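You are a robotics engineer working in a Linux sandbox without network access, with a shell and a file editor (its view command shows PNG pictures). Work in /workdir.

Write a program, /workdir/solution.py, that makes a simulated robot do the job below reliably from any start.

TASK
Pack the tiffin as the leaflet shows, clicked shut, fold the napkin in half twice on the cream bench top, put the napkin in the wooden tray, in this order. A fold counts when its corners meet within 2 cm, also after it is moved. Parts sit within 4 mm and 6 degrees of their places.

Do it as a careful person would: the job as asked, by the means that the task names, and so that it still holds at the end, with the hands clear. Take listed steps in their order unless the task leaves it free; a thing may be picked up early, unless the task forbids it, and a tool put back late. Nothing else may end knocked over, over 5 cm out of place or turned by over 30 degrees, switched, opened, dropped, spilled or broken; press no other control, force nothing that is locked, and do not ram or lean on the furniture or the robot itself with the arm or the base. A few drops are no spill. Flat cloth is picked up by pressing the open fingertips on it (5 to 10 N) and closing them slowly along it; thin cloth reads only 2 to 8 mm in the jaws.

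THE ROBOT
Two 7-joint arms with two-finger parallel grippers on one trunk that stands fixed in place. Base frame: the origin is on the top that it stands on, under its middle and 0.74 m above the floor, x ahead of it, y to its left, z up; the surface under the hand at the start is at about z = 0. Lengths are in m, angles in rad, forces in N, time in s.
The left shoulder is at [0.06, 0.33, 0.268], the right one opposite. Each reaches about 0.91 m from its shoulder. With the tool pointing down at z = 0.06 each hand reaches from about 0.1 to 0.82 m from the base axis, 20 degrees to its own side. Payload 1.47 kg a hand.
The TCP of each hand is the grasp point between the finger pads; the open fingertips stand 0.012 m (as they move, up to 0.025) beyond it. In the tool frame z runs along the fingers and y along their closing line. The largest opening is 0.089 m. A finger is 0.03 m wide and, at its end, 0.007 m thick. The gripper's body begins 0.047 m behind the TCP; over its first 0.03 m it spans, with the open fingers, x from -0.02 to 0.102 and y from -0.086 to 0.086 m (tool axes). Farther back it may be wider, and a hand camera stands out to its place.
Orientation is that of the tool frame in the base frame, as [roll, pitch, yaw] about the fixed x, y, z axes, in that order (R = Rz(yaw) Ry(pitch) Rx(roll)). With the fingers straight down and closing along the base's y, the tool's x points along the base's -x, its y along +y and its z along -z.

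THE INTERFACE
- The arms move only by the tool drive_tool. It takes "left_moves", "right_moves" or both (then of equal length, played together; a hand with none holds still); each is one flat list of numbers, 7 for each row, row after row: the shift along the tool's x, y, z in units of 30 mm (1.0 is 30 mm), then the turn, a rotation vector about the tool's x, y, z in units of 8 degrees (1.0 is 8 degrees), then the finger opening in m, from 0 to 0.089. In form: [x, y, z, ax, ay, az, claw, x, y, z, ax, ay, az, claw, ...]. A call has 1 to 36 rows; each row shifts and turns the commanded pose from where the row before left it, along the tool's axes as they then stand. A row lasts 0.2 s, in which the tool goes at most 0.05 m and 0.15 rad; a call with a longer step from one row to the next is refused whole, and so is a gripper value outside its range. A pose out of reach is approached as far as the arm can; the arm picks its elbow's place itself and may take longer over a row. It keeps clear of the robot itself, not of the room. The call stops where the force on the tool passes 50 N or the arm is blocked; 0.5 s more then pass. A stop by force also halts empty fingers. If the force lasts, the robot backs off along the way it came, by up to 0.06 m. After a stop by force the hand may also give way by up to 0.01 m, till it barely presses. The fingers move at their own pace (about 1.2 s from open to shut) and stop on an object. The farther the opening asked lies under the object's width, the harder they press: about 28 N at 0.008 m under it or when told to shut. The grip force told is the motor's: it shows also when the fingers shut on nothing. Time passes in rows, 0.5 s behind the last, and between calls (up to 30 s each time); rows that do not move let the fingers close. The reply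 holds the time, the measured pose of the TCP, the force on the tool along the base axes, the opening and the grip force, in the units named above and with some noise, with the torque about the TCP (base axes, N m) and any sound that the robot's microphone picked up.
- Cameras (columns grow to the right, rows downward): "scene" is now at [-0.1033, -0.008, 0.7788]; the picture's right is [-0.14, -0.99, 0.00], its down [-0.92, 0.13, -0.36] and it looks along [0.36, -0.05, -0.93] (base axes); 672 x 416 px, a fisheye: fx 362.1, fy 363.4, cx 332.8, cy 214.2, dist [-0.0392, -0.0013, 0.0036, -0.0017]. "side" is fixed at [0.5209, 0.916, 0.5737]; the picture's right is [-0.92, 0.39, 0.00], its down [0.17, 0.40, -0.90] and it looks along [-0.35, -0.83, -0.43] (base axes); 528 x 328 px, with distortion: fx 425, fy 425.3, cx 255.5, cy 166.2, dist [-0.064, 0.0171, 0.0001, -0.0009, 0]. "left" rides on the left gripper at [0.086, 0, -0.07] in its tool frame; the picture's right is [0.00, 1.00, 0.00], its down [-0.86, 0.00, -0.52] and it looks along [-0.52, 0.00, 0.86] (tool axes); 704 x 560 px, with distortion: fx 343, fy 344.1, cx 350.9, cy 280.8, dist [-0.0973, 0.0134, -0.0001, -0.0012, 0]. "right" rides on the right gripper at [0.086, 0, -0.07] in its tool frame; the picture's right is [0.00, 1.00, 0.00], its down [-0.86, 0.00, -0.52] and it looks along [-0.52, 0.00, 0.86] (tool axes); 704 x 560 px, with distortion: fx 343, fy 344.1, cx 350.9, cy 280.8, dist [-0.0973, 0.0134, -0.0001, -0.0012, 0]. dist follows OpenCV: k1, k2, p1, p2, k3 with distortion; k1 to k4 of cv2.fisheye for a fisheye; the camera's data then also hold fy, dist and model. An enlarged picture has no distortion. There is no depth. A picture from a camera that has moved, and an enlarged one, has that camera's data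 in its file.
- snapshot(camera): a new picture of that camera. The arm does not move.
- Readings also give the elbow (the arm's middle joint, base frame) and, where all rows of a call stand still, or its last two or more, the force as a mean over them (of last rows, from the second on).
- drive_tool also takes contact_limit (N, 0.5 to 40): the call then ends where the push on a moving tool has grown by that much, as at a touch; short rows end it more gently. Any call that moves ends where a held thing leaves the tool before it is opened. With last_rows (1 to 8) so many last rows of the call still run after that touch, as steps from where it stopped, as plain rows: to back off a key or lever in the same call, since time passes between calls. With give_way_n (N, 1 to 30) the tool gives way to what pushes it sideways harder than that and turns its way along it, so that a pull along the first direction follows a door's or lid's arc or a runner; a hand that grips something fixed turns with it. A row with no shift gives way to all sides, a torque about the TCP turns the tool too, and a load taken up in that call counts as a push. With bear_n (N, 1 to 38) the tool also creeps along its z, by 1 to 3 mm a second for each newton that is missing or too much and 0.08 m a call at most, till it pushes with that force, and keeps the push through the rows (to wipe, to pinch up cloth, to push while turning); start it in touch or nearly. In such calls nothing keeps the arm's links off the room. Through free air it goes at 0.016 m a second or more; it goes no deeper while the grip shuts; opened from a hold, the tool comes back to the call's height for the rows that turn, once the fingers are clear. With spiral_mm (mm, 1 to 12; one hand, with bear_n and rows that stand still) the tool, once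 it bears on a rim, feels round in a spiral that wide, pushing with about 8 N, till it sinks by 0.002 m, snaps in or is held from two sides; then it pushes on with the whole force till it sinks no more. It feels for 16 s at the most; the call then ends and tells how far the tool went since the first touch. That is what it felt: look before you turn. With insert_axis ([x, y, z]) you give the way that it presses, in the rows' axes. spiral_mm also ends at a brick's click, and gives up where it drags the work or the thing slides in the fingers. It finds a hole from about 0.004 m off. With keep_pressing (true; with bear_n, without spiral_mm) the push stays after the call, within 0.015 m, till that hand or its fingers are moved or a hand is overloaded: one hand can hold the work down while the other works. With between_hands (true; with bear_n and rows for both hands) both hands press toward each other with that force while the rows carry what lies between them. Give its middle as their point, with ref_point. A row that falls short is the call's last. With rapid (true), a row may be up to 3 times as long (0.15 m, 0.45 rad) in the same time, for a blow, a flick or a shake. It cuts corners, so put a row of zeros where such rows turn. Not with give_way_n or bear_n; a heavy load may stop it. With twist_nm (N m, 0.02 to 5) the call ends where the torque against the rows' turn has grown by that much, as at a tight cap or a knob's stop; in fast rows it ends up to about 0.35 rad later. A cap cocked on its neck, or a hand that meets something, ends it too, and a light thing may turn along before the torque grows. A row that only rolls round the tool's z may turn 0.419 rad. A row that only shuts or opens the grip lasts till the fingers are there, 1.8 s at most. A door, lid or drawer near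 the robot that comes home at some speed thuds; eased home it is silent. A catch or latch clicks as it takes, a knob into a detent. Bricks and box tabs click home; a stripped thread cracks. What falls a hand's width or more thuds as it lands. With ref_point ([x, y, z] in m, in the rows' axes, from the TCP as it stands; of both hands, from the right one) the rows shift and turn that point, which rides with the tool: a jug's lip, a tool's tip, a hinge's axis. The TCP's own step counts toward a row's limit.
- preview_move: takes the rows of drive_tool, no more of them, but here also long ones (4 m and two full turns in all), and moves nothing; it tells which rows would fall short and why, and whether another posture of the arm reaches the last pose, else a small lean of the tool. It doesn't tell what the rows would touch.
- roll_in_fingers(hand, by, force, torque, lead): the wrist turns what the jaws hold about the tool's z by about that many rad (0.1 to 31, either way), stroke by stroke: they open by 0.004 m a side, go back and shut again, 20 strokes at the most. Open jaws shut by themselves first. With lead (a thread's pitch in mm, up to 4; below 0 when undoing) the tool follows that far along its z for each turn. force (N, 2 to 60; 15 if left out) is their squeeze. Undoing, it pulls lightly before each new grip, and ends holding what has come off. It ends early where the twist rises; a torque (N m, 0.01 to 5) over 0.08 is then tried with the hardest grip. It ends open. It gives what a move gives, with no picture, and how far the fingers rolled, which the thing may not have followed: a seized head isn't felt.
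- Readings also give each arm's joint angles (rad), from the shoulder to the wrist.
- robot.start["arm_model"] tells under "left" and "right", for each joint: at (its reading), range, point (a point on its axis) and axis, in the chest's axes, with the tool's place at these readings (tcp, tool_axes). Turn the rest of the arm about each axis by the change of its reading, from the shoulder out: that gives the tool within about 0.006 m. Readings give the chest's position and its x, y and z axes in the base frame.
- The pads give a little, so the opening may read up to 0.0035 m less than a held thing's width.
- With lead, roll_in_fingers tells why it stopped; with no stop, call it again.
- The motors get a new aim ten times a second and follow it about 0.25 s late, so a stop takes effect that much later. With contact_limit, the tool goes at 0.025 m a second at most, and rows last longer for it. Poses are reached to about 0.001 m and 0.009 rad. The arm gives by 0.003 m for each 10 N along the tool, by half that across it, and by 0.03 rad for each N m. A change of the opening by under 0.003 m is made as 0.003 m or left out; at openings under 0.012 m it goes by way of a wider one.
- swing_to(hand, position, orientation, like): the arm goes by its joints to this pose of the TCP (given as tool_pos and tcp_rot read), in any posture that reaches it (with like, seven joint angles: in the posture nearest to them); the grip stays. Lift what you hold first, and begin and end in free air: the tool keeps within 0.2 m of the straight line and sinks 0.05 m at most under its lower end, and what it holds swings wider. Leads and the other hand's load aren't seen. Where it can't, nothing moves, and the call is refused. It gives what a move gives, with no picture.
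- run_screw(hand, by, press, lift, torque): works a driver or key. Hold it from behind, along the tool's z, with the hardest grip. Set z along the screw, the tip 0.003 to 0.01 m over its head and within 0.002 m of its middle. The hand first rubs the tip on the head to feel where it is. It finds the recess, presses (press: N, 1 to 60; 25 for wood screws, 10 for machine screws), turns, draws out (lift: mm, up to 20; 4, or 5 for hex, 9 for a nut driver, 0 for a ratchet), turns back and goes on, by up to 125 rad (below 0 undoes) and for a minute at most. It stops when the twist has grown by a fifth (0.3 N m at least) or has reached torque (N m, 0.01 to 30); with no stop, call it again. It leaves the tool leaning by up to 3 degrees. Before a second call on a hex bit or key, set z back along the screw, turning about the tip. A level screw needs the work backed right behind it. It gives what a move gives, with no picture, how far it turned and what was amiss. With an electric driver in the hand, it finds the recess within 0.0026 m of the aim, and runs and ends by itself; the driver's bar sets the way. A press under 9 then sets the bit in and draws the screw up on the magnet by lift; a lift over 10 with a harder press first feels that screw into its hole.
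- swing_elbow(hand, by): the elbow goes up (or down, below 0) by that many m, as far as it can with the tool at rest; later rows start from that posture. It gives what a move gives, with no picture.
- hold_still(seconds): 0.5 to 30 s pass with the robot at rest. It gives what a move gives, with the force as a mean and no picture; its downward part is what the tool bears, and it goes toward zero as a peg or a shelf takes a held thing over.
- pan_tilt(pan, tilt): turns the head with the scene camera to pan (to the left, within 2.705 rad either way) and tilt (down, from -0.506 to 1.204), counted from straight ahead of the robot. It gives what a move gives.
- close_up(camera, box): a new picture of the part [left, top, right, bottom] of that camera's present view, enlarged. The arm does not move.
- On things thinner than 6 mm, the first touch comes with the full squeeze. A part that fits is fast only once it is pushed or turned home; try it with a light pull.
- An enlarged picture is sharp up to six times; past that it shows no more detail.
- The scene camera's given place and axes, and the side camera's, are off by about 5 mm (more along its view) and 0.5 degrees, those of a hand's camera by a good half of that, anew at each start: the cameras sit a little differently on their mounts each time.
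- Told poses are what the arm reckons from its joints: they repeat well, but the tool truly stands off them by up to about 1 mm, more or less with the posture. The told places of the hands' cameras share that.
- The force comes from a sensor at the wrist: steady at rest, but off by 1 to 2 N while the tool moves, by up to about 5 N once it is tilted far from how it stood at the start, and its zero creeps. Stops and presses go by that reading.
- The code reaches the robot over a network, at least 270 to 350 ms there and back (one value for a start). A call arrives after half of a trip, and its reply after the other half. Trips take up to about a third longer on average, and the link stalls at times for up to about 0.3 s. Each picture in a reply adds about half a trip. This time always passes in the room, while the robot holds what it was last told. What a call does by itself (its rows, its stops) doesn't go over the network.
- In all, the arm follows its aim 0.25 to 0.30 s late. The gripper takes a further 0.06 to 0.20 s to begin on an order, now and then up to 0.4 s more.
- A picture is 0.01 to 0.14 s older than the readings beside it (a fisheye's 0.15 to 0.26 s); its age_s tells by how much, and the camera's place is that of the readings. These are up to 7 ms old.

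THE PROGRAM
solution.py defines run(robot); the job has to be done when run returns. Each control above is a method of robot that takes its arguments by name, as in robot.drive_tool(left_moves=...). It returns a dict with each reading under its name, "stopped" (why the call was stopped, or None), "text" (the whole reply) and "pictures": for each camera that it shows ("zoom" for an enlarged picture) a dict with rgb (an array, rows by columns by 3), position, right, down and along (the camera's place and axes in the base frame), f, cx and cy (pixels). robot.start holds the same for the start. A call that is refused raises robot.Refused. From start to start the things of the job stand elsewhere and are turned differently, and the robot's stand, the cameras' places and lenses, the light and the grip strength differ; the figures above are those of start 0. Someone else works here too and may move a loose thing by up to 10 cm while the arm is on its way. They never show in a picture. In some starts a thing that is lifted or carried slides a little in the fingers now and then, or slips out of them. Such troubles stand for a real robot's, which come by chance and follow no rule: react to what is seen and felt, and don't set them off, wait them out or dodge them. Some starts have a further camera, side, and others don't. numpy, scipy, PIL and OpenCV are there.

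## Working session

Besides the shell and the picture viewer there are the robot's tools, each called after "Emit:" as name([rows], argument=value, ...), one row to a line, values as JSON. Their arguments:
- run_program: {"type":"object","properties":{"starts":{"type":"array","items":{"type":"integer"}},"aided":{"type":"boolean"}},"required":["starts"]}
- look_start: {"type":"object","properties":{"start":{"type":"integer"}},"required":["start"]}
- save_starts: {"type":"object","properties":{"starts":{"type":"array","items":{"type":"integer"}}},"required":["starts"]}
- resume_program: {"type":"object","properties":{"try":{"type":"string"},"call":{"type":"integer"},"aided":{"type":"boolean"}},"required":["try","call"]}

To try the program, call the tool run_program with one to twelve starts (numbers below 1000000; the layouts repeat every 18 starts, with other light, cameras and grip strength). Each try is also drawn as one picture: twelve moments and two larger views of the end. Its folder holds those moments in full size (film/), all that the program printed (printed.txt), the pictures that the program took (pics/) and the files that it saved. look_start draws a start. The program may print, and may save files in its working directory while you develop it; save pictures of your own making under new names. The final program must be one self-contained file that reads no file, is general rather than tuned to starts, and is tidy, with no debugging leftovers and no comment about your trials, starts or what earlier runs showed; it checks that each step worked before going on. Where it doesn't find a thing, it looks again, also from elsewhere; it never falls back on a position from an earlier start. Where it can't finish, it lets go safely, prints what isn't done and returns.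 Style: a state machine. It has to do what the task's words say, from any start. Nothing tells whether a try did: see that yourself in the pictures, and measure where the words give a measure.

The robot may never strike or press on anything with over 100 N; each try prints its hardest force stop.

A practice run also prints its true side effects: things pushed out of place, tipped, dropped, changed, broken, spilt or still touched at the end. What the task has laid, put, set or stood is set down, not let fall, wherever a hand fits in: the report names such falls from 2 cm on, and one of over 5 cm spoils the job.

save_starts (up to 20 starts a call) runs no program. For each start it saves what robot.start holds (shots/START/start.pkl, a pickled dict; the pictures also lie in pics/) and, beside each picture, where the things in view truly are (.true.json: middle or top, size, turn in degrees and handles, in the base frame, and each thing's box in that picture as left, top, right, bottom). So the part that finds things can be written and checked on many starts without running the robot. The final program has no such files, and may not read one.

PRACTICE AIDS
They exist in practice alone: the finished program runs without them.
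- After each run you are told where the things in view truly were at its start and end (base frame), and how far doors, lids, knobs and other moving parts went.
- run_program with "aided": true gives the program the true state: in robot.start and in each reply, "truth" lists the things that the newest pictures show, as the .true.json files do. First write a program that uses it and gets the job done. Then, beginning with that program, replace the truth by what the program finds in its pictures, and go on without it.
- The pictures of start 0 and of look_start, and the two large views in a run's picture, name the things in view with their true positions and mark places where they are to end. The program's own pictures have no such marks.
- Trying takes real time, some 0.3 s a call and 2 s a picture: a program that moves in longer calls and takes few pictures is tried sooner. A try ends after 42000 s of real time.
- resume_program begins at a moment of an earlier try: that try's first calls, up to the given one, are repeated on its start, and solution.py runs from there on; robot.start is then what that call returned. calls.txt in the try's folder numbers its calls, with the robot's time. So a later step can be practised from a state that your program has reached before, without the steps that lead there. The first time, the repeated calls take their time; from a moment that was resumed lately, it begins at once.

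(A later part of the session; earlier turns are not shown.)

```bash
cd /workdir && cat src/45_gingham.py; cat src/60_napkin.py | head -250
```

```text
# ------------------------------------------------------- seeing the napkin

SIDE = 0.30
PERIOD, STRIPE = 0.0311, 0.0105
FIRST_STRIPE = {'red': 0.0, 'white': 0.0202}
HEMS = list(product(FIRST_STRIPE, repeat=2))
MIDWAY = (0.115, 0.001), (0.001, 0.115)    # squares halfway along the edges that run off a hem's two corners


def disc(size):
    return cv2.getStructuringElement(cv2.MORPH_ELLIPSE, (size, size))


def stripes_in(image, white):
    """1 on narrow bands that are redder than what lies around them, else 0, whatever the shade."""
    red, green, blue = np.moveaxis(np.log(cv2.GaussianBlur(image, (0, 0), 0.7) / white + 0.08), -1, 0)
    redness = np.maximum(red - green - np.maximum(green - blue, 0), -0.05).astype(np.float32)
    ground = cv2.morphologyEx(cv2.GaussianBlur(redness, (0, 0), 1.5), cv2.MORPH_OPEN, disc(19))
    return np.clip((redness - cv2.blur(np.minimum(ground, 0.06), (9, 9)) - 0.045) / 0.06, 0, 1)


def on_stripe(distance, hem):
    return abs((distance - FIRST_STRIPE[hem] + PERIOD / 2) % PERIOD - PERIOD / 2) < STRIPE / 2


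def corner_pattern(x, y, hems, size=0.062, margin=0.034, outside=0.25):
    """The napkin's corner, lying in the quarter of positive x and y: stripes 1, white and bench below 0."""
    near = (x < size) & (y < size) & (x > -margin) & (y > -margin)
    cloth = np.where(on_stripe(x, hems[0]) | on_stripe(y, hems[1]), 1.0, -1.0)
    return near * np.where((x > 0) & (y > 0), cloth, -outside)


@dataclass
class Corner:
    """A corner of the napkin: its hems run along the pose's x and y; hems tells the colour of each."""
    pose: np.ndarray
    hems: tuple
    score: float

    def opposite(self):
        """The corner across the napkin from this one."""
        hems = tuple('red' if hem == 'white' else 'white' for hem in self.hems)
        return Corner(self.pose @ upright((SIDE, SIDE), np.pi), hems, 0)

    def precedes(self, other):
        """Whether the other one can be the next corner along this one's y."""
        x, y, _ = local(self.pose, place_of(other.pose))
        askew = wrap(yaw_of(other.pose) - yaw_of(self.pose) + np.pi / 2)
        return (self.hems[0] == other.hems[1] and self.hems[1] != other.hems[0]
                and y > 0.1 and np.hypot(x, y) < SIDE + 0.015 and abs(askew) < 1.6)


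class Gingham:
    """The napkin's stripes as seen from above."""

    def __init__(self, view, centre, reach, height=0.002):
        self.grid = level_grid(centre - reach, centre + reach, height, 0.0015)
        image, seen = view.flattened(self.grid)
        self.values, self.seen = (stripes_in(image, view.white) * seen).astype(np.float32), seen.astype(np.float32)

    def at(self, points, image=None):
        image = self.values if image is None else image
        return sample(image, (points[..., :2] - self.grid[0, 0, :2]) / 0.0015)

    def mask(self):
        stripes, broad = (cv2.morphologyEx((self.values > 0.5).astype(np.uint8), cv2.MORPH_OPEN, np.ones((size, size)))
                          for size in (2, 4))
        filled = cv2.morphologyEx(stripes & cv2.dilate(broad, disc(15)), cv2.MORPH_CLOSE, disc(21))
        _, labels, stats, _ = cv2.connectedComponentsWithStats(filled)
        return labels == 1 + stats[1:, cv2.CC_STAT_AREA].argmax() if len(stats) > 1 else filled > 0

    def cloth(self):
        """The points that the napkin covers."""
        return self.grid[self.mask()]

    def rim(self, depth):
        """Points all round the napkin, so far inside its outline."""
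        inner = cv2.distanceTransform(self.mask().astype(np.uint8), cv2.DIST_L2, 5) * 0.0015 > depth
        contours = cv2.findContours(inner.astype(np.uint8), cv2.RETR_EXTERNAL, cv2.CHAIN_APPROX_NONE)[0]
        if not contours:
            raise Setback('the napkin is not to be seen')
        pixels = np.vstack(contours)
        return self.grid[pixels[::6, 0, 1], pixels[::6, 0, 0]] * [1, 1, 0]

    def box(self, frame):
        """The smallest rectangle around the napkin, turned about like this frame: its pose and its size."""
        cloth = self.cloth()
        if len(cloth) < 3000:
            raise Setback('the napkin is not to be seen')
        frames = frame @ turn(Z, np.arange(-30, 30.1, 0.5) * DEG)
        ends = np.quantile(apply(inverse(frames), cloth[::3])[..., :2], (0.002, 0.998), axis=1)
        best = (ends[1] - ends[0]).prod(1).argmin()
        middle = apply(frames[best], vector(*ends[:, best].mean(0)))
        return upright((*middle[:2], cloth[0, 2]), yaw_of(frames[best])), ends[1, best] - ends[0, best]

    def slide(self, frame, own, weights, reach, swing):
        """The pose near this one at which the weighted points gather the most, and that sum."""
        shifts = level_grid((-reach, -reach), (reach * 1.01, reach * 1.01), 0, reach / 3).reshape(-1, 1, 3)
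        frames = frame @ turn(Z, np.linspace(-swing, swing, 7))
        scores = self.at(apply(frames, own)[:, None] + shifts) @ weights
        turned, shifted = np.unravel_index(scores.argmax(), scores.shape)
        return shift(shifts[shifted, 0]) @ frames[turned], scores.max()

    def settle(self, frame, hems):
        """The corner that fits best near this pose. Its score is 1 for a flat corner on a bare top."""
        own = level_grid((-0.034, -0.034), (0.062, 0.062), 0, 0.0013).reshape(-1, 3)
        weights, seen = corner_pattern(own[:, 0], own[:, 1], hems), self.at(apply(frame, own), self.seen) > 0.5
        parts = [seen & part for part in (weights == 1, weights == -1, (own[:, :2] < -0.003).any(1))]
        weights = sum(factor * part / max(part.sum(), 600) for factor, part in zip((1, -1, -2), parts))
        frame, score = self.slide(frame, own, weights, 0.003, 4 * DEG)
        return Corner(frame, hems, score)

    def face(self, frame, hems, origin=(0.001, 0.001), reach=0.014):
        """The top layer's corner near this pose, by a square of its stripes alone; scored by the least flat patch."""
        own = level_grid(origin, np.add(origin, 0.055), 0, 0.0013).reshape(-1, 3)
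        signs = corner_pattern(own[:, 0], own[:, 1], hems, size=1)
        own = own - own.mean(0)
        frame = frame @ shift(np.add(origin, 0.0275))
        for reach, swing in ((reach, 12 * DEG), (0.004, 3 * DEG), (0.0015, 1 * DEG)):
            frame = self.slide(frame, own, signs - signs.mean(), reach, swing)[0]
        values, patches = self.at(apply(frame, own)), (own[:, :2] > 0) @ [1, 2]
        score = min(values[(patches == i) & (signs > 0)].mean() - values[(patches == i) & (signs < 0)].mean()
                    for i in range(4))
        return Corner(frame @ shift(-np.add(origin, 0.0275)), hems, score)

    def overhang(self, corner):
        """How far the lower layers stand out beyond the two hems of this corner."""
        x, y, _ = local(corner.pose, self.cloth())
        return np.array([-np.sort(np.r_[one[abs(other - 0.025) < 0.04], [0.05] * 8])[7]
                         for one, other in ((x, y), (y, x))])

    def pairs(self):
        """The corners that can be the two ends of a hem."""
        return [(first, second) for first, second in product(self.corners, repeat=2) if first.precedes(second)]

    @cached_property
    def corners(self):
        """The corners that lie flat and free, the clearest first."""
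        found = [self.settle(frame, hems) for hems in HEMS
                 for _, frame in find_pattern(self.values, self.grid, partial(corner_pattern, hems=hems), 0.088,
                                              np.arange(0, 360, 6) * DEG, count=5)]
        kept = []
        for corner in sorted(found, key=lambda corner: -corner.score):
            if corner.score > 0.65 and all(apart(corner.pose, other.pose) > 0.05 for other in kept):
                kept.append(corner)
        return kept


# ------------------------------------------------------ folding the napkin
# Both hands lift the cloth by a line across it and trail it down onto the bench: near a hem to spread
# it, and in the middle to fold it. A hem's frame lies in its middle, with x across the cloth. A pin is
# the place between the fingertips, with x out toward the hem. Ways are rows of (across, height, roll).

CORNERS = upright((0, -SIDE / 2), 0), upright((0, SIDE / 2), -np.pi / 2)
MIDLINE = upright((SIDE / 4, 0), np.pi / 2)    # of the napkin folded once, from its hem
SIDES = (-1, -1), (1, 1), (1, -1)    # where the hands' cameras may be
HALF, NIP, SPREAD_DEPTH, FOLD_DEPTH = 0.128, 0.032, 0.048, 0.15
STRIP_HALF, STRIP_NIP = 0.054, 0.062
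SPLAYS = np.array([(0.2, 0.2), (0.1, 0.3), (0.3, 0.1), (0, 0.4), (0.4, 0), (0.3, 0.3)])
TIP_DEPTH, TIP_NIP = 0.028, 0.042
HANG = -0.06, 0.3
SPREAD = [HANG, (-0.06, 0.26), (0.215, 0.05)]
FIRST_FOLD = [(-0.02, 0.2), (0.02, 0.15), (-0.125, 0.03), (-0.148, 0.008)]
END_PINCH = -0.0815
FOLD_OVER = [(END_PINCH, 0.015), (END_PINCH + 0.014, 0.04), (-0.025, 0.057), (0.02, 0.057)]
LANDING, TOWARD_HEM = [(0.058, 0.04), (0.0815, 0.012)], 0.001
STROKES, STROKE_ROLL, DRAW_BACK = (0.0415, 0.08), 1 * DEG, 0.06
ALL_ROUND = np.arange(0, 360, 30) * DEG
INTO_TRAY = [((0, -0.025, 0.055), 20 * DEG), ((0.035, 0.02, 0.045), 36 * DEG), ((0.064, 0.06, 0.03), 42 * DEG)]


def pin_on(hem, across, height=0.0, roll=0.0, aside=0.0):
    return hem @ upright(vector(across, aside, height), np.pi) @ turn(Y, roll)


def hem_at(corner, index):
    """The hem that has this as its first or second corner."""
    return raised(corner.pose, -corner.pose[2, 3]) @ inverse(CORNERS[index])


def pin_at(corner, index, depth):
    """Where to pinch the edge that runs off a hem's first or second corner."""
    return pin_on(hem_at(corner, index), depth, aside=(2 * index - 1) * HALF)


def jaws(pin, side, width=0.0, height=0.0, roll=0.0, lag=0.0):
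    """The tool pose with the fingertips along the pin's x; with a lag of 1 the inner one is on the pin."""
    frame = raised(pin, height) @ turn(Y, roll) @ shift(vector(lag * width / 2, 0))
    return by_tips(frame @ pointing(side * np.pi / 2), width)


def eased(arm, pin):
    """The pin leaning toward a far shoulder and away from the other arm's column; level on the bench."""
    point = place_of(pin)
    inward, off = (arm.shoulder - point) * [1, 1, 0], (point - arm.shoulder * [1, -1, 0]) * [1, 1, 0]
    lean = (unit(inward) * np.clip(3 * (norm(inward) - 0.45), 0, 0.6)[..., None]
            + unit(off) * np.clip(3 * (0.24 - norm(off)), 0, 0.25)[..., None])
    return shift(point) @ spin(np.cross(Z, lean) * np.clip(point[..., 2:] / 0.05 - 0.3, 0, 1)) @ turn_of(pin)


def strip_holds(line, along, splays):
    """Each hand's pin and side on the strip: close together and leaning apart, with the cameras outward."""
    return [(pin_on(line, along, aside=end * STRIP_HALF) @ turn(X, end * splay), -end)
            for end, splay in zip((-1, 1), splays)]


def over_strip(line, sense, points, splays, width=0.0, lag=0, roll=0.0):
    """Both arms' ways along the points, which count from the strip's middle in the sense of the fold."""
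    poses = [[jaws(*hold, width, height, sense * roll, sense * lag)
              for hold in strip_holds(line, sense * along, splays)] for along, height in points]
    return [list(way) for way in zip(*poses)]


def chained(*ways):
    return [sum(some, []) for some in zip(*ways)]


def fold_over(line, sense, splays):
    """Both arms' ways through the whole second fold."""
    return chained(over_strip(line, sense, [(END_PINCH, 0.2), (END_PINCH, 0)], splays, STRIP_NIP, 1),
                   over_strip(line, sense, [LANDING[-1], (LANDING[-1][0], 0.05)], splays))


class Folder:
    """Spreads the napkin, folds it and carries it."""

    def __init__(self, mover, eyes):
        self.mover, self.eyes, self.room = mover, eyes, mover.room
        self.middle = self.site = self.sides = self.half = None
        self.hem = self.tops = self.sense = self.quarter = None

    # Looking

    def look_down(self, point, radius, distance, height=0.002):
        arm = self.mover.left if point[1] > 0.08 else self.mover.right
        return Gingham(self.eyes.look_at(arm, point * [1, 1, 0], radius, distance), point, radius, height)

    def inspect(self):
        """Looks for the napkin till it lies in the middle of a picture. Gives that."""
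        stations = [blend(self.room.tray, self.room.board, share)[:3, 3] for share in (0.35, 0.7, 0, 1)]
        for _ in range(7):
            if self.middle is None and stations:
                self.middle = stations.pop(0)
            if self.middle is not None:
                gingham, old = self.look_down(self.middle, 0.27, 0.42), self.middle
                cloth = gingham.cloth()
                self.middle = cloth.mean(0) if len(cloth) > 3000 else None
                if self.middle is not None and norm(self.middle - old) < 0.07:
                    return gingham
        raise Setback('the napkin is not to be seen')

    def sight(self, arm, corner, origin):
        """The corner once more, by the stripes of a square that the hand's camera has below it."""
        middle = apply(corner.pose, (*np.add(origin, 0.03), 0))
        seen = Gingham(self.eyes.close_up(arm.name, middle, 0.06), middle, 0.08).face(corner.pose, corner.hems, origin)
        self.note('sight', round(float(seen.score), 2), mm(apply(inverse(corner.pose) @ seen.pose, (*origin, 0))[:2] - origin))
        if seen.score < 0.25:
            raise Setback('the napkin no longer lies as it did')
        return seen

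    def flat_pair(self, gingham):
        """The two corners of a hem, if the napkin lies flat from there to beyond its middle."""
        for pair in gingham.pairs():
            span = place_of(pair[1].pose - pair[0].pose)
            if abs(norm(span) - SIDE + 0.01) < 0.025:
                scores = [gingham.face(corner.pose, corner.hems, origin).score for corner, origin in zip(pair, MIDWAY)]
                self.note('pair', mm(norm(span)), round(heading(span) / DEG), np.round([c.score for c in pair] + scores, 2))
                if min(scores) > 0.45:
                    return pair
        return None

    def check_strip(self):
        """Sees that the halves lie on each other, and at which end the lower one stands out."""
        gingham = self.look_down(apply(self.hem, SIDE / 4 * X), 0.2, 0.41, 0.003)
        box, size = gingham.box(self.hem)
        self.tops = [gingham.face(box @ shift(-SIDE / 4 * X) @ frame, top.hems)
                     for frame, top in zip(CORNERS, self.tops)]
        first, second = (place_of(top.pose) * [1, 1, 0] for top in self.tops)
        self.hem = upright((first + second) / 2, heading(second - first) - np.pi / 2)
        across, along = np.array([gingham.overhang(self.tops[0]), gingham.overhang(self.tops[1])[::-1]]).T
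        width = size[0] - max(across.max(), 0)
        self.note('strip', mm(size), mm(norm(second - first)), 'across', mm(across), 'along', mm(along), np.round([top.score for top in self.tops], 2))
        if (min(top.score for top in self.tops) < 0.4 or abs(norm(second - first) - SIDE) > 0.012
                or max(*across, *along) > 0.016 or abs(width - SIDE / 2) > 0.012):
            raise Setback('the corners of the first fold do not meet')
        self.sense = -1 if along[1] > along[0] + 0.004 else 1

    def check_quarter(self, height):
        """Sees that all four corners lie together. Gives the points that the napkin covers."""
        gingham = self.look_down(place_of(self.quarter), 0.15, 0.33, height + 0.004)
        box, size = gingham.box(self.quarter)
        index = int(self.sense > 0)
        top = gingham.face(box @ inverse(self.quarter_of(MIDLINE)) @ CORNERS[index], self.tops[index].opposite().hems)
        beyond = gingham.overhang(top)[::2 * index - 1]
        x, y, _ = local(box, gingham.cloth())
        crease = np.sort(np.r_[x[abs(y) < 0.025], [0] * 8])[-8]
        self.quarter = upright(place_of(box) * [1, 1, 0], yaw_of(box)) @ shift((crease - SIDE / 4) * X)
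        self.note('quarter', mm(size), 'beyond', mm(beyond), 'top', mm(size - np.maximum(beyond, 0)), round(float(top.score), 2), mm(place_of(self.quarter)[:2]))
        if top.score < 0.2 or beyond.max() > 0.016 or abs(size - np.maximum(beyond, 0) - SIDE / 2).max() > 0.014:
            raise Setback('the corners of the second fold do not meet')
        return gingham.cloth()

    # Planning

    def over_site(self, site, sides, points, half=HALF):
        """Both arms' ways along the points, so far to either side of the site's middle."""
        splay = np.maximum(HALF - half, 0) / 0.15
        return [[jaws(eased(arm, pin_on(site, *point, aside=end * half) @ turn(X, end * splay)), side)
                 for point in points] for arm, end, side in zip(self.mover.arms, (-1, 1), sides)]

    def over_pins(self, pins, sides, heights):
        return [[jaws(eased(arm, raised(pin, height)), side, NIP) for height in heights]
                for arm, pin, side in zip(self.mover.arms, pins, sides)]

    def roomy_sites(self, outline, yaws, count):
        """Places on the bench at which this outline has room, and how much."""
        x, y, yaw = choices(np.arange(0.14, 0.48, 0.015), self.room.tray[1, 3] + np.arange(0.1, 0.7, 0.015), yaws)
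        sites = np.random.default_rng(0).permutation(upright(vector(x, y), yaw))
        sites = sites[self.room.free_top(apply(sites, outline.mean(0))) > 0.075]
        room = np.minimum(self.room.free_top(apply(sites, outline)).min(1), 0.02)
        best = np.argsort(-room, kind='stable')[:count]
        return sites[best], room[best]

    def best_site(self, sides, points):
        """Where to lay the napkin along these points so that the next fold can follow, and the merit of that."""
        length = -SIDE / 2 if points is FIRST_FOLD else SIDE - SPREAD_DEPTH
        middle = length / 2 * X
        outline = np.vstack([rectangle(middle, half, SIDE / 2, 12)[:, :3] for half in (abs(length) / 2 + 0.012, 0.03)])
        sites, room = self.roomy_sites(outline, np.arange(-160, -30, 10) * DEG, 700)
        after = [(-SIDE / 2, 0.1)] if points is FIRST_FOLD else [(SIDE / 2, 0.008), (SIDE / 2, 0.1)]
        gaps = self.mover.plan_both(self.over_site(sites, sides, [HANG, *points, *after, HANG]), NIP)[0]
        if points is FIRST_FOLD:
            lines = sites @ turn(Z, np.pi) @ MIDLINE
            later = [self.mover.plan_both(fold_over(lines, 1, splays), STRIP_NIP)[0] for splays in SPLAYS]
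            gaps = np.minimum(gaps, np.max(later, axis=0))
        awkward = 0.005 * abs(yaw_of(sites) + np.pi / 2) + 0.01 * abs(apply(sites, middle)[:, 1])
        merits = np.where((gaps > 0) & (room > 0), np.minimum(gaps, 0.02) + room + 0.02 - awkward, -1)
        return sites[merits.argmax()], merits.max()

    def quarter_of(self, line):
        """The frame of the napkin folded over at this line, with x toward the thick crease."""
        return line @ upright(self.sense * SIDE / 4 * X, np.pi * (self.sense > 0))

    def reach_for(self, pins, merits, points, ignore=()):
        """Brings both hands over the best of these pairs of pins. Gives its number, or None if none will do."""
        mover, plans = self.mover, []
        for sides in SIDES:
            site, merit = self.best_site(sides, points)
            gaps = mover.plan_both(self.over_pins(pins, sides, [0]), NIP + 0.006, ignore)[0]
            some = np.argsort(np.where(gaps > 0, -merits - np.minimum(gaps, 0.02), np.inf))[:300]
            ways = chained(self.over_site(site, sides, [HANG]), self.over_pins(pins[:, some], sides, (0.2, 0, 0.2)),
                           self.over_site(site, sides, points[:1], np.minimum(apart(*pins[:, some]) / 2, HALF)),
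                           self.over_site(site, sides, points))
            gaps, postures = mover.plan_both(ways, NIP, ignore)
            plans += [(merit + merits[i] + 3 * min(gap, 0.012), i, site, sides, posture)
                      for i, gap, posture in zip(some, gaps, postures) if gap > 0.002 and merit > 0]
        if not plans:
            return None
        _, best, self.site, self.sides, postures = max(plans, key=lambda plan: plan[0])
        self.note('site', mm(self.site[:2, 3]), round(yaw_of(self.site) / DEG), self.sides)
        self.take_up(self.over_site(self.site, self.sides, [HANG]), postures, NIP)
        self.both(self.over_pins(pins[:, best], self.sides, [0.2, 0.12]))
        return best

    # Moving

    def take_up(self, ways, postures, width):
        """Brings both arms to where their ways begin."""
        mover = self.mover
        mover.rest(mover.left)
        mover.rows({arm: [(arm.aim, width)] * 2 for arm in mover.arms})
        for i in (1, 0):
            mover.travel(mover.arms[i], ways[i][0], postures[i])

    def follow(self, ways, **options):
        """Goes along the ways, also after cloth has slid out of the fingers: the rest of it is still laid down."""
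        for _ in range(4):
            with suppress(Slipped):
                return self.mover.drive(ways, **options)
            self.note('slid', [arm.width for arm in ways])
            arm, way = next(iter(ways.items()))
            nearest = min(apart(np.array(way), arm.pose).argmin() + 1, len(way) - 1)
            ways = {arm: way[nearest:] for arm, way in ways.items()}
        raise Setback('the napkin keeps slipping')

    def both(self, ways, **options):
        return self.follow(dict(zip(self.mover.arms, ways)), **options)

    def pinch(self, holds, width, roll=0.0, lag=0.0):
        """Bears on the cloth at each hand's pin and side, and closes the fingers along it."""
        def closing(arm):
            start = min(arm.width, width)
            widths = [start, start, *np.linspace(start, min(start, 0.012), int(width / 0.004)), 0, 0, 0]
            return [(shift(lag * (some - start) / 2 * holds[arm][0][:3, 0]) @ arm.aim, some) for some in widths]

        mover = self.mover
```

```bash
cd /workdir && cat src/60_napkin.py | tail -n +251
```

```text
        above, low = ({arm: [jaws(*hold, width, height, roll, lag)] for arm, hold in holds.items()}
                      for height in (0.034, 0.007))
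        mover.drive(above, step=0.018)
        if mover.drive(low, step=0.005, contact_limit=10) and any(apart(arm.pose, *low[arm]) > 0.008 for arm in holds):
            raise Setback('the fingers met something on the way to the napkin')
        mover.rows({arm: [(arm.aim, width)] * 8 for arm in holds}, bear_n=8, keep_pressing=True)
        for _ in range(3):
            with suppress(Slipped):
                mover.rows({arm: closing(arm) for arm in holds}, bear_n=8)
                break
            self.note('left', [arm.width for arm in holds])
        self.follow({arm: [jaws(*hold, 0, 0.008)] * 3 for arm, hold in holds.items()})
        self.note('w', [arm.width for arm in holds])
        if min(arm.width for arm in holds) < 0.001:
            raise Setback('the fingers closed on no cloth')

    def release(self, arms):
        """Lets the crease drop out of the fingers."""
        self.mover.rows({arm: [(arm.aim, width) for width in (0.012, 0.016, 0.016, 0.016)] for arm in arms})
        self.follow({arm: [backed(arm.aim, 0.035)] for arm in arms}, step=0.008)
        with suppress(FellShort):
            self.follow({arm: [raised(arm.aim, 0.08)] for arm in arms})

    def move_along(self, points, **options):
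        return self.both(self.over_site(self.site, self.sides, points, self.half), **options)

    def trail(self, pins, points):
        """Pinches the napkin, draws it taut at the first point and lays it down along the others."""
        arms = self.mover.arms
        self.pinch(dict(zip(arms, zip(pins, self.sides))), NIP)
        self.both(self.over_pins(pins, self.sides, [0.2]), step=0.03)
        self.half = min(apart(*pins) / 2, HALF - 0.005)
        self.move_along(points[:1], step=0.03)
        self.half = HALF + 0.015
        self.move_along(points[:1], step=0.001, contact_limit=2.5)
        span = norm(np.subtract(*(apply(arm.pose, finger_length(0) * Z) for arm in arms)))
        self.half = min(span / 2 - 0.002, HALF + 0.003)
        self.note('hang', round(span / 2, 4))
        self.move_along(points, step=0.015)
        across, *manner = points[-1]
        across += 0.012 * np.sign(across)
        ways = self.over_site(self.site, self.sides, [(across, *manner)], self.half)
        self.mover.rows({arm: [(arm.aim, 0.012), *[(way[0], NIP)] * 4] for arm, way in zip(arms, ways)})
        self.move_along([(across, 0.1, *manner[1:]), HANG])
        self.middle = apply(self.site, across / 2 * X)

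    def let_down(self):
        """Lowers the hands that still hold cloth, and opens them."""
        holding = [arm for arm in self.mover.arms if arm.opening == 0 and not len(arm.load)]
        for height in (0.03, 0.06, 0.12, 0.2):
            ways = {arm: [raised(arm.aim, min(height - arm.aim[2, 3] + finger_length(0), 0))] for arm in holding}
            gaps = [self.mover.plan(arm, [arm.aim, *way], 0, posture=arm.joints)[0][0] for arm, way in ways.items()]
            if min(gaps, default=0) > 0:
                self.follow(ways, step=0.02)
                break
        for arm in holding:
            self.mover.grip(arm, NIP)

    # The steps

    def draw_clear(self, gingham):
        """Slides the crumpled napkin off whatever it touches. Tells whether there was need to."""
        rim, corners, middle = gingham.rim(0.002), gingham.corners, gingham.cloth().mean(0) * [1, 1, 0]
        yaws, distances = choices(np.arange(0, 360, 20) * DEG, (0, 0.025, 0.04, 0.055))
        steps = shift(towards(yaws) * distances[:, None])
        room = self.room.free_top(apply(steps, rim)).min(1)
        self.note('room', mm(room[0]), mm(max(room)), len(gingham.pairs()))
        if room[0] > 0.012:
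            return False
        start = upright(middle, heading(place_of(corners[0].pose) - middle) if corners else 0) @ shift(0.022 * X)
        merits = np.minimum(room, 0.035) - 0.1 * distances
        self.slide(start, steps @ start, merits, 0.085, np.array([90, -90, 70, -70, 110, -110]) * DEG)
        return True

    def by_edges(self, pair, depth, points, origins):
        """Lifts the napkin so far behind two corners and lays it down. Tells whether the hands had room for it."""
        span = place_of(pair[1].pose - pair[0].pose)
        order = 1 if abs(wrap(heading(span) + 0.3)) < np.pi / 2 else -1
        *leans, inset = choices((0, 0.2, 0.4), (0, 0.2, 0.4), (0, 0.012))
        manners = [shift(vector(0, end * inset)) @ turn(X, end * lean) @ turn(Z, np.pi * (order < 0))
                   for end, lean in zip((-1, 1), leans)]
        pins = np.array([pin_at(corner, i, depth) @ manners[i] for i, corner in enumerate(pair)])[::order]
        best = self.reach_for(pins, -0.03 * sum(leans) - 0.5 * inset, points)
        if best is None:
            return False
        self.note('lean', leans[0][best], leans[1][best], inset[best])
        self.tops = [self.sight(*some) for some in zip(self.mover.arms[::order], pair, origins)]
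        self.trail([pin_at(corner, i, depth) @ manners[i][best] for i, corner in enumerate(self.tops)][::order], points)
        self.tops = [top.opposite() if order > 0 else top for top in self.tops]
        return True

    def spread(self, gingham):
        """Hangs the napkin from two points at its edge, a little below two corners if it can, and lays it out."""
        for pair in gingham.pairs():
            if self.by_edges(pair, SPREAD_DEPTH, SPREAD, [(0.016, 0.016)] * 2):
                return
        self.note('rough')
        dice, points, corners = np.random.default_rng(len(gingham.cloth())), gingham.rim(0.02), gingham.corners
        points = points[self.room.free_top(points, ['tray']) > 0.02]
        if not len(points):
            raise Setback('no edge of the napkin lies free')
        ends = dice.choice(points, (2, 150000))
        across = ends[1] - ends[0]
        keep = (norm(across) > 0.11) & (norm(across) < 0.32) & (abs(wrap(heading(across) + 0.5)) < 2)
        ends, across = ends[:, keep], across[keep]
        twists, leans = dice.uniform([[[-0.7]], [[-0.15]]], [[[0.7]], [[0.45]]], (2, 2, len(across)))
        pins = upright(ends, heading(across) + np.pi / 2 + twists) @ turn(X, leans * [[-1], [1]])
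        deep = gingham.at(apply(pins, (SPREAD_DEPTH - 0.012) * X), gingham.mask().astype(np.float32))
        merits = np.minimum(norm(across), 0.25) + (0.02 * deep - 0.01 * twists ** 2 - 0.06 * leans ** 2).sum(0)
        for i, some in enumerate(pins):
            ideals = [pin_at(corner, i, SPREAD_DEPTH) for corner in corners]
            misses = [np.hypot(2 * apart(some, ideal), 0.1 * wrap(yaw_of(some) - yaw_of(ideal))) for ideal in ideals]
            merits -= np.min([np.full_like(merits, 0.2), *misses], axis=0)
        keep = np.argsort(-merits)[:2500]
        best = self.reach_for(pins[:, keep], merits[keep], SPREAD) if len(keep) else None
        if best is None:
            raise Setback('the hands find no room to take the napkin')
        self.trail(pins[:, keep[best]], SPREAD)

    def first_fold(self, pair):
        """Lifts the napkin by the middles of two edges and lays it down. Tells whether the hands had room for it."""
        if not self.by_edges(pair, FOLD_DEPTH, FIRST_FOLD, MIDWAY):
            return False
        self.hem = self.site @ turn(Z, np.pi)
        return True

    def line_by(self, arm, index):
        """The strip's middle line, by the stripes at one of its ends as this hand sees them."""
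        corner = Corner(self.hem @ CORNERS[index], self.tops[index].hems, 1)
        origin = (0.088 if arm is self.mover.left else 0.001), 0.001
        return hem_at(self.sight(arm, corner, origin[::1 - 2 * index]), index) @ MIDLINE

    def second_fold(self):
        """Pinches both layers at the end where the lower one stands out, and lays that end on the other."""
        mover, line, sense = self.mover, self.hem @ MIDLINE, self.sense
        gaps, postures = mover.plan_both(fold_over(line, sense, SPLAYS.T), STRIP_NIP)
        best = best_of(gaps, np.minimum(gaps, 0.008) - 0.02 * SPLAYS.max(1), 'there is no room for the second fold')
        splays = SPLAYS[best]
        self.note('site', sense, splays, mm(gaps))
        self.take_up(fold_over(line, sense, splays), postures[best], STRIP_NIP)
        self.both(over_strip(line, sense, [(END_PINCH, 0.08)], splays, STRIP_NIP, 1))
        holds = {arm: strip_holds(self.line_by(arm, int(sense < 0)), sense * END_PINCH, splays)[i]
                 for i, arm in enumerate(mover.arms)}
        self.pinch(holds, STRIP_NIP, lag=sense)
        self.both(over_strip(line, sense, FOLD_OVER, splays), step=0.01)
        line = self.line_by(mover.right, int(sense > 0))
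        self.both(over_strip(line @ shift(TOWARD_HEM * Y), sense, LANDING, splays), step=0.01)
        mover.rows({arm: [(arm.aim, width) for width in (0.012, 0.02, 0.03, 0.04, 0.04)] for arm in mover.arms})
        self.both([[raised(arm.aim, 0.03)] for arm in mover.arms], step=0.01)
        self.quarter = self.quarter_of(line @ shift(-sense * DRAW_BACK * X))
        self.middle = place_of(self.quarter)
        self.note('laid')
        self.stroke(line, splays, STROKES[0], DRAW_BACK)
        self.stroke(line, splays, STROKES[1] - DRAW_BACK, 0)
        self.both([[raised(arm.aim, 0.07)] for arm in mover.arms])

    def stroke(self, line, splays, along, back):
        """Draws the napkin back and holds it with one finger of each hand, while the other smooths out the hem."""
        mover, over = self.mover, partial(over_strip, line, self.sense, splays=splays, lag=-1, roll=STROKE_ROLL)
        stages = [(along - some, 0) for some in np.arange(0, back + 0.001, 0.006)]
        stages += [(along - back, width) for width in (0, 0.012, *np.linspace(0.012, OPEN, 20), OPEN)]
        ways = chained(*[over([(at, 0)], width=width) for at, width in stages])
        mover.rows({arm: [(arm.aim, 0)] * 2 for arm in mover.arms})
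        self.both(over([(along, 0.035), (along, 0.009)]), step=0.015)
        mover.rows({arm: [(arm.aim, 0)] * 8 for arm in mover.arms}, bear_n=4, keep_pressing=True)
        mover.rows({arm: [(shift(place_of(goal - way[0])) @ arm.aim, width) for goal, (_, width) in zip(way, stages)]
                    for arm, way in zip(mover.arms, ways)}, bear_n=4, keep_pressing=True)
        self.both([[raised(arm.aim, 0.03)] for arm in mover.arms], step=0.015)
        self.note('stroked')

    def slide(self, start, goals, merits, width, yaws):
        """Presses on the napkin and slides it to the best of these places, turning it where there is most room."""
        mover, stops = self.mover, np.linspace(place_of(start), place_of(goals), 6)
        pivots = stops[self.room.free_top(stops).argmax(0), range(len(goals))]
        which, yaws = choices(range(len(goals)), yaws)
        swing = wrap(yaw_of(goals[which]) - yaw_of(start))
        turning = [upright(pivots[which], yaw_of(start) + share * swing) for share in (0, 0.5, 1)]
        frames = [raised(start, 0.1), start, *turning, goals[which], raised(goals[which], 0.1)]
        way = [by_tips(raised(frame, 0.003) @ pointing(yaws), width) for frame in frames]
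        choice = mover.choose(way, width, merits[which], favour=0)
        if not choice:
            raise Setback('there is no way to slide the napkin')
        arm, best, posture = choice
        above, down, *onward, _ = (frames[best] for frames in way)
        self.note('slide', arm.name, mm(place_of(goals[which[best]] - start)), round(wrap(yaw_of(goals[which[best]]) - yaw_of(start)) / DEG))
        mover.rest(mover.other(arm))
        mover.grip(arm, width)
        mover.travel(arm, above, posture)
        mover.go(arm, raised(down, 0.03), raised(down, 0.008), step=0.018)
        mover.rows({arm: [(arm.aim, width)] * 10}, bear_n=4, keep_pressing=True)
        self.middle = place_of(goals[which[best]])
        level = [raised(goal, arm.aim[2, 3] - goal[2, 3]) for goal in onward]
        mover.go(arm, *level, step=0.012, bear_n=4, keep_pressing=True)
        self.note('slid to', mm(place_of(arm.pose - onward[-1])), np.round(arm.force, 1), mm(place_of(goals[which[best]])))
        mover.lift(arm, 0.1)
        return which[best]

    def tip_of(self, quarter):
        """The frame of the folded napkin's closed corner, with x pointing out of it."""
        return quarter @ upright((SIDE / 4, self.sense * SIDE / 4), self.sense * np.pi / 4)

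    def to_tray(self, quarter, tray, depth, side, lean, splay):
        """The pin at the closed corner, and the hand's way from there over the rim to the tray's far corner."""
        pin = self.tip_of(quarter) @ shift(-depth * X) @ turn(X, splay)
        way = [jaws(pin, side, TIP_NIP, height, lag=1) for height in (0.1, 0)]
        way += [jaws(shift(out * pin[..., :3, 0]) @ pin, side, 0, height, lean * out / 0.1)
                for out, height in ((0, 0.008), (0.04, 0.045), (0.1, 0.055))]
        way += [jaws(tray @ upright((x, self.sense * y, z), self.sense * yaw) @ turn(X, splay), side, roll=lean)
                for (x, y, z), yaw in INTO_TRAY]
        return pin, way + [backed(way[-1], 0.035)]

    def face_tray(self):
        """Slides the folded napkin beside the tray, closed corner first. Gives the tray, as seen from there."""
        sides, distances, asides, yaws = choices(np.arange(4) * np.pi / 2, (0.162, 0.177),
                                                 (-0.045, -0.02, 0.005, 0.03), (10, -5))
        trays = self.room.tray @ turn(Z, sides)
        beside = upright(vector(-distances, self.sense * asides), self.sense * yaws * DEG)
        goals = trays @ beside @ inverse(self.tip_of(np.eye(4)))
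        outline = rectangle(0 * Z, SIDE / 4, SIDE / 4, 12)[:, :3]
        room = np.minimum(self.room.free_top(apply(goals, outline)).min(1), 0.015)
        start = raised(self.quarter, -self.quarter[2, 3])
        merits = 3 * room - 0.1 * distances - 0.1 * asides + 0.0002 * yaws - 0.05 * apart(goals, start)
        best = self.slide(start, goals, merits, 0.05, ALL_ROUND)
        self.quarter = goals[best]
        return trays[best]

    def stow(self, tray, depth):
        """Sweeps the closed corner, where all layers meet, into the fingers and trails the napkin into the tray."""
        mover = self.mover
        sides, leans, splays = choices((1, -1), (0.3, 0.15, 0, -0.2), (0, 0.1, -0.1, 0.2, -0.2, 0.3, -0.3))
        pins, way = self.to_tray(self.quarter, tray, depth, sides, leans, splays)
        choice = mover.choose(way, TIP_NIP, 0.05 * leans - 0.4 * abs(splays), clearance=0.004, favour=0)
        if not choice:
            raise Setback('there is no way to the tray')
        arm, best, posture = choice
        self.note('stow', arm.name, sides[best], leans[best], splays[best])
        mover.rest(mover.other(arm))
        mover.grip(arm, TIP_NIP)
        mover.travel(arm, way[0][best], posture)
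        self.pinch({arm: (pins[best], sides[best])}, TIP_NIP, 2 * DEG, 1)
        self.note('mid')
        self.middle, self.quarter = place_of(tray), tray
        self.follow({arm: [some[best] for some in way[3:-1]]}, step=0.012)
        self.note('end')
        self.release([arm])

    def centre(self, tray):
        """Slides the napkin to the middle of the tray that it lies in."""
        tray = tray @ turn(Z, np.round(yaw_of(inverse(tray) @ self.quarter) / (np.pi / 2)) * np.pi / 2)
        start = raised(self.quarter, TRAY_FLOOR - self.quarter[2, 3])
        self.slide(start, raised(tray[None], TRAY_FLOOR), np.zeros(1), 0.05, ALL_ROUND)
        self.quarter = tray
```

```bash
cd /workdir && for f in runs/*/printed.txt; do if grep -qi "slipped" $f; then d=$(dirname $f); echo "== $d: $(grep -i slipped $f | tr '\n' ';' | cut -c1-150) | $(tail -1 $f | cut -c1-80)"; [ -f $d/log.txt ] && grep -B12 -m3 "SETBACK.*slipped" $d/log.txt | grep -E "PACKED|plan|confirm|carry|skim" | cut -c1-110 | tail -3; fi; done; ls runs | awk -F_ '{print $1}' | uniq -c | tail -12
```

```text
== runs/033_start17: EXC ['  File "solution.py", line 1270, in run'] it slipped out of the fingers; | EXC ['  File "solution.py", line 1270, in run'] it slipped out of the fingers
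== runs/047_start5: 4 [(0.85, 2, 8), (0.77, 3, 2)] site [275, 86] -90 (-1, -1); w [0.0023, 0.002]; EXC ['1170, in spread', '1140, in trail', '1130, in move_along'] it sli | 4 [(0.85, 2, 8), (0.77, 3, 2)] site [275, 86] -90 (-1, -1); w [0.0023, 0.002]; E
== runs/061_start19:     raise Slipped('it slipped out of the fingers');<run_path>.Slipped: it slipped out of the fingers; | 
== runs/081_start1: SETBACK salt lid it slipped out of the fingers;SETBACK pickle lid it slipped out of the fingers; | SETBACK handle the handle does not sit in its place
== runs/084_start4: SETBACK yellow tin it slipped out of the fingers; | SETBACK yellow tin the hands find no way to move the yellow tin
87 plan left 60 [-0.1 -0.2 -0.   2.5  0.   0.8  1. ]
98 confirm yellow tin [0, 0, 0] (0.84, 1.0)
100 confirm yellow tin [0, -1, 0] (0.89, 1.0)
== runs/126_start63: pack: it slipped out of the fingers;pack: it slipped out of the fingers; | Not done: packing the tiffin, folding the napkin, putting the napkin in the tray
732 confirm spoon [-1, 0, 0] (0.67, 1.0)
734 confirm spoon [-1, -1, 0] (0.66, 1.0)
743 carry False True
== runs/126_start66: pack: it slipped out of the fingers;pack: it slipped out of the fingers;pack: it slipped out of the fingers; | Done.
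652 plan left -95 [ 2.  -0.6 -0.6  2.9 -0.5  1.2  0.2]
659 confirm handle [-1, 2, 0] (0.89, 1.0)
661 confirm handle [-1, 3, 0] (0.87, 1.0)
== runs/126_start71: pack: it slipped out of the fingers; | Done.
144 plan left 75 [-0.5  0.1  0.   2.2 -0.   0.8  0.8]
154 confirm yellow tin [1, 0, 0] (0.79, 1.0)
156 confirm yellow tin [1, -1, 0] (0.79, 1.0)
== runs/127_start63: pack: it slipped out of the fingers; | Not done: packing the tiffin, folding the napkin, putting the napkin in the tray
579 confirm handle [3, -2, 1] (0.9, 1.0)
581 confirm handle [3, -2, 1] (0.87, 1.0)
591 carry False False
== runs/127_start68: pack: it slipped out of the fingers; | Done.
577 confirm handle [3, -1, 1] (0.88, 1.0)
579 confirm handle [3, -1, 1] (0.85, 1.0)
589 carry False False
== runs/127_start72: pack: it slipped out of the fingers;pack: it slipped out of the fingers; | Done.
186 confirm green tin [0, -2, 0] (0.69, 1.0)
193 carry True True
193 skim 59 [0, 0, 0, 0, 0, 10, 40, 70, 100, 110, 119, 119]
== runs/130_start94: pack: it slipped out of the fingers; | Done.
325 confirm pickle pot [-1, 0, -1] (0.93, 1.0)
334 carry True 7
334 skim 45 [0, 0, 0, 0, 0, 0, 0, 0, 0, 10, 40, 70, 100, 120, 120, 120, 133, 133]
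== runs/130_start96: pack: it slipped out of the fingers; | Not done: packing the tiffin, folding the napkin, putting the napkin in the tray
580 confirm handle [-3, 1, 0] (0.9, 1.0)
588 carry True 43
588 skim 35 [0, 10, 40, 70, 90, 90, 90, 90, 80, 70, 70, 70, 50, 20]
== runs/130_start97: first_fold: it slipped out of the fingers; | Done.
767 PACKED spoon
== runs/130_start99: pack: it slipped out of the fingers; | Done.
500 confirm cover [1, -1, 0] (0.82, 1.0)
508 carry True 20
508 skim 35 [30, 60, 90, 100, 130, 130, 130, 143, 143]
== runs/133_start120: pack: it slipped out of the fingers; | Not done: packing the tiffin, folding the napkin, putting the napkin in the tray
== runs/133_start122: pack: it slipped out of the fingers;pack: it slipped out of the fingers;pack: it slipped out of the fingers; | Done.
== runs/133_start124: pack: it slipped out of the fingers; | Done.
== runs/133_start125: pack: it slipped out of the fingers; | Done.
== runs/133_start127: park: it slipped out of the fingers; | Done.
== runs/133_start133: pack: it slipped out of the fingers;pack: it slipped out of the fingers; | Not done: packing the tiffin, folding the napkin, putting the napkin in the tray
      1 122
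      1 123
     12 124
     12 125
     12 126
     12 127
      3 128
      1 129
     12 130
      1 131
      1 132
     12 133
```

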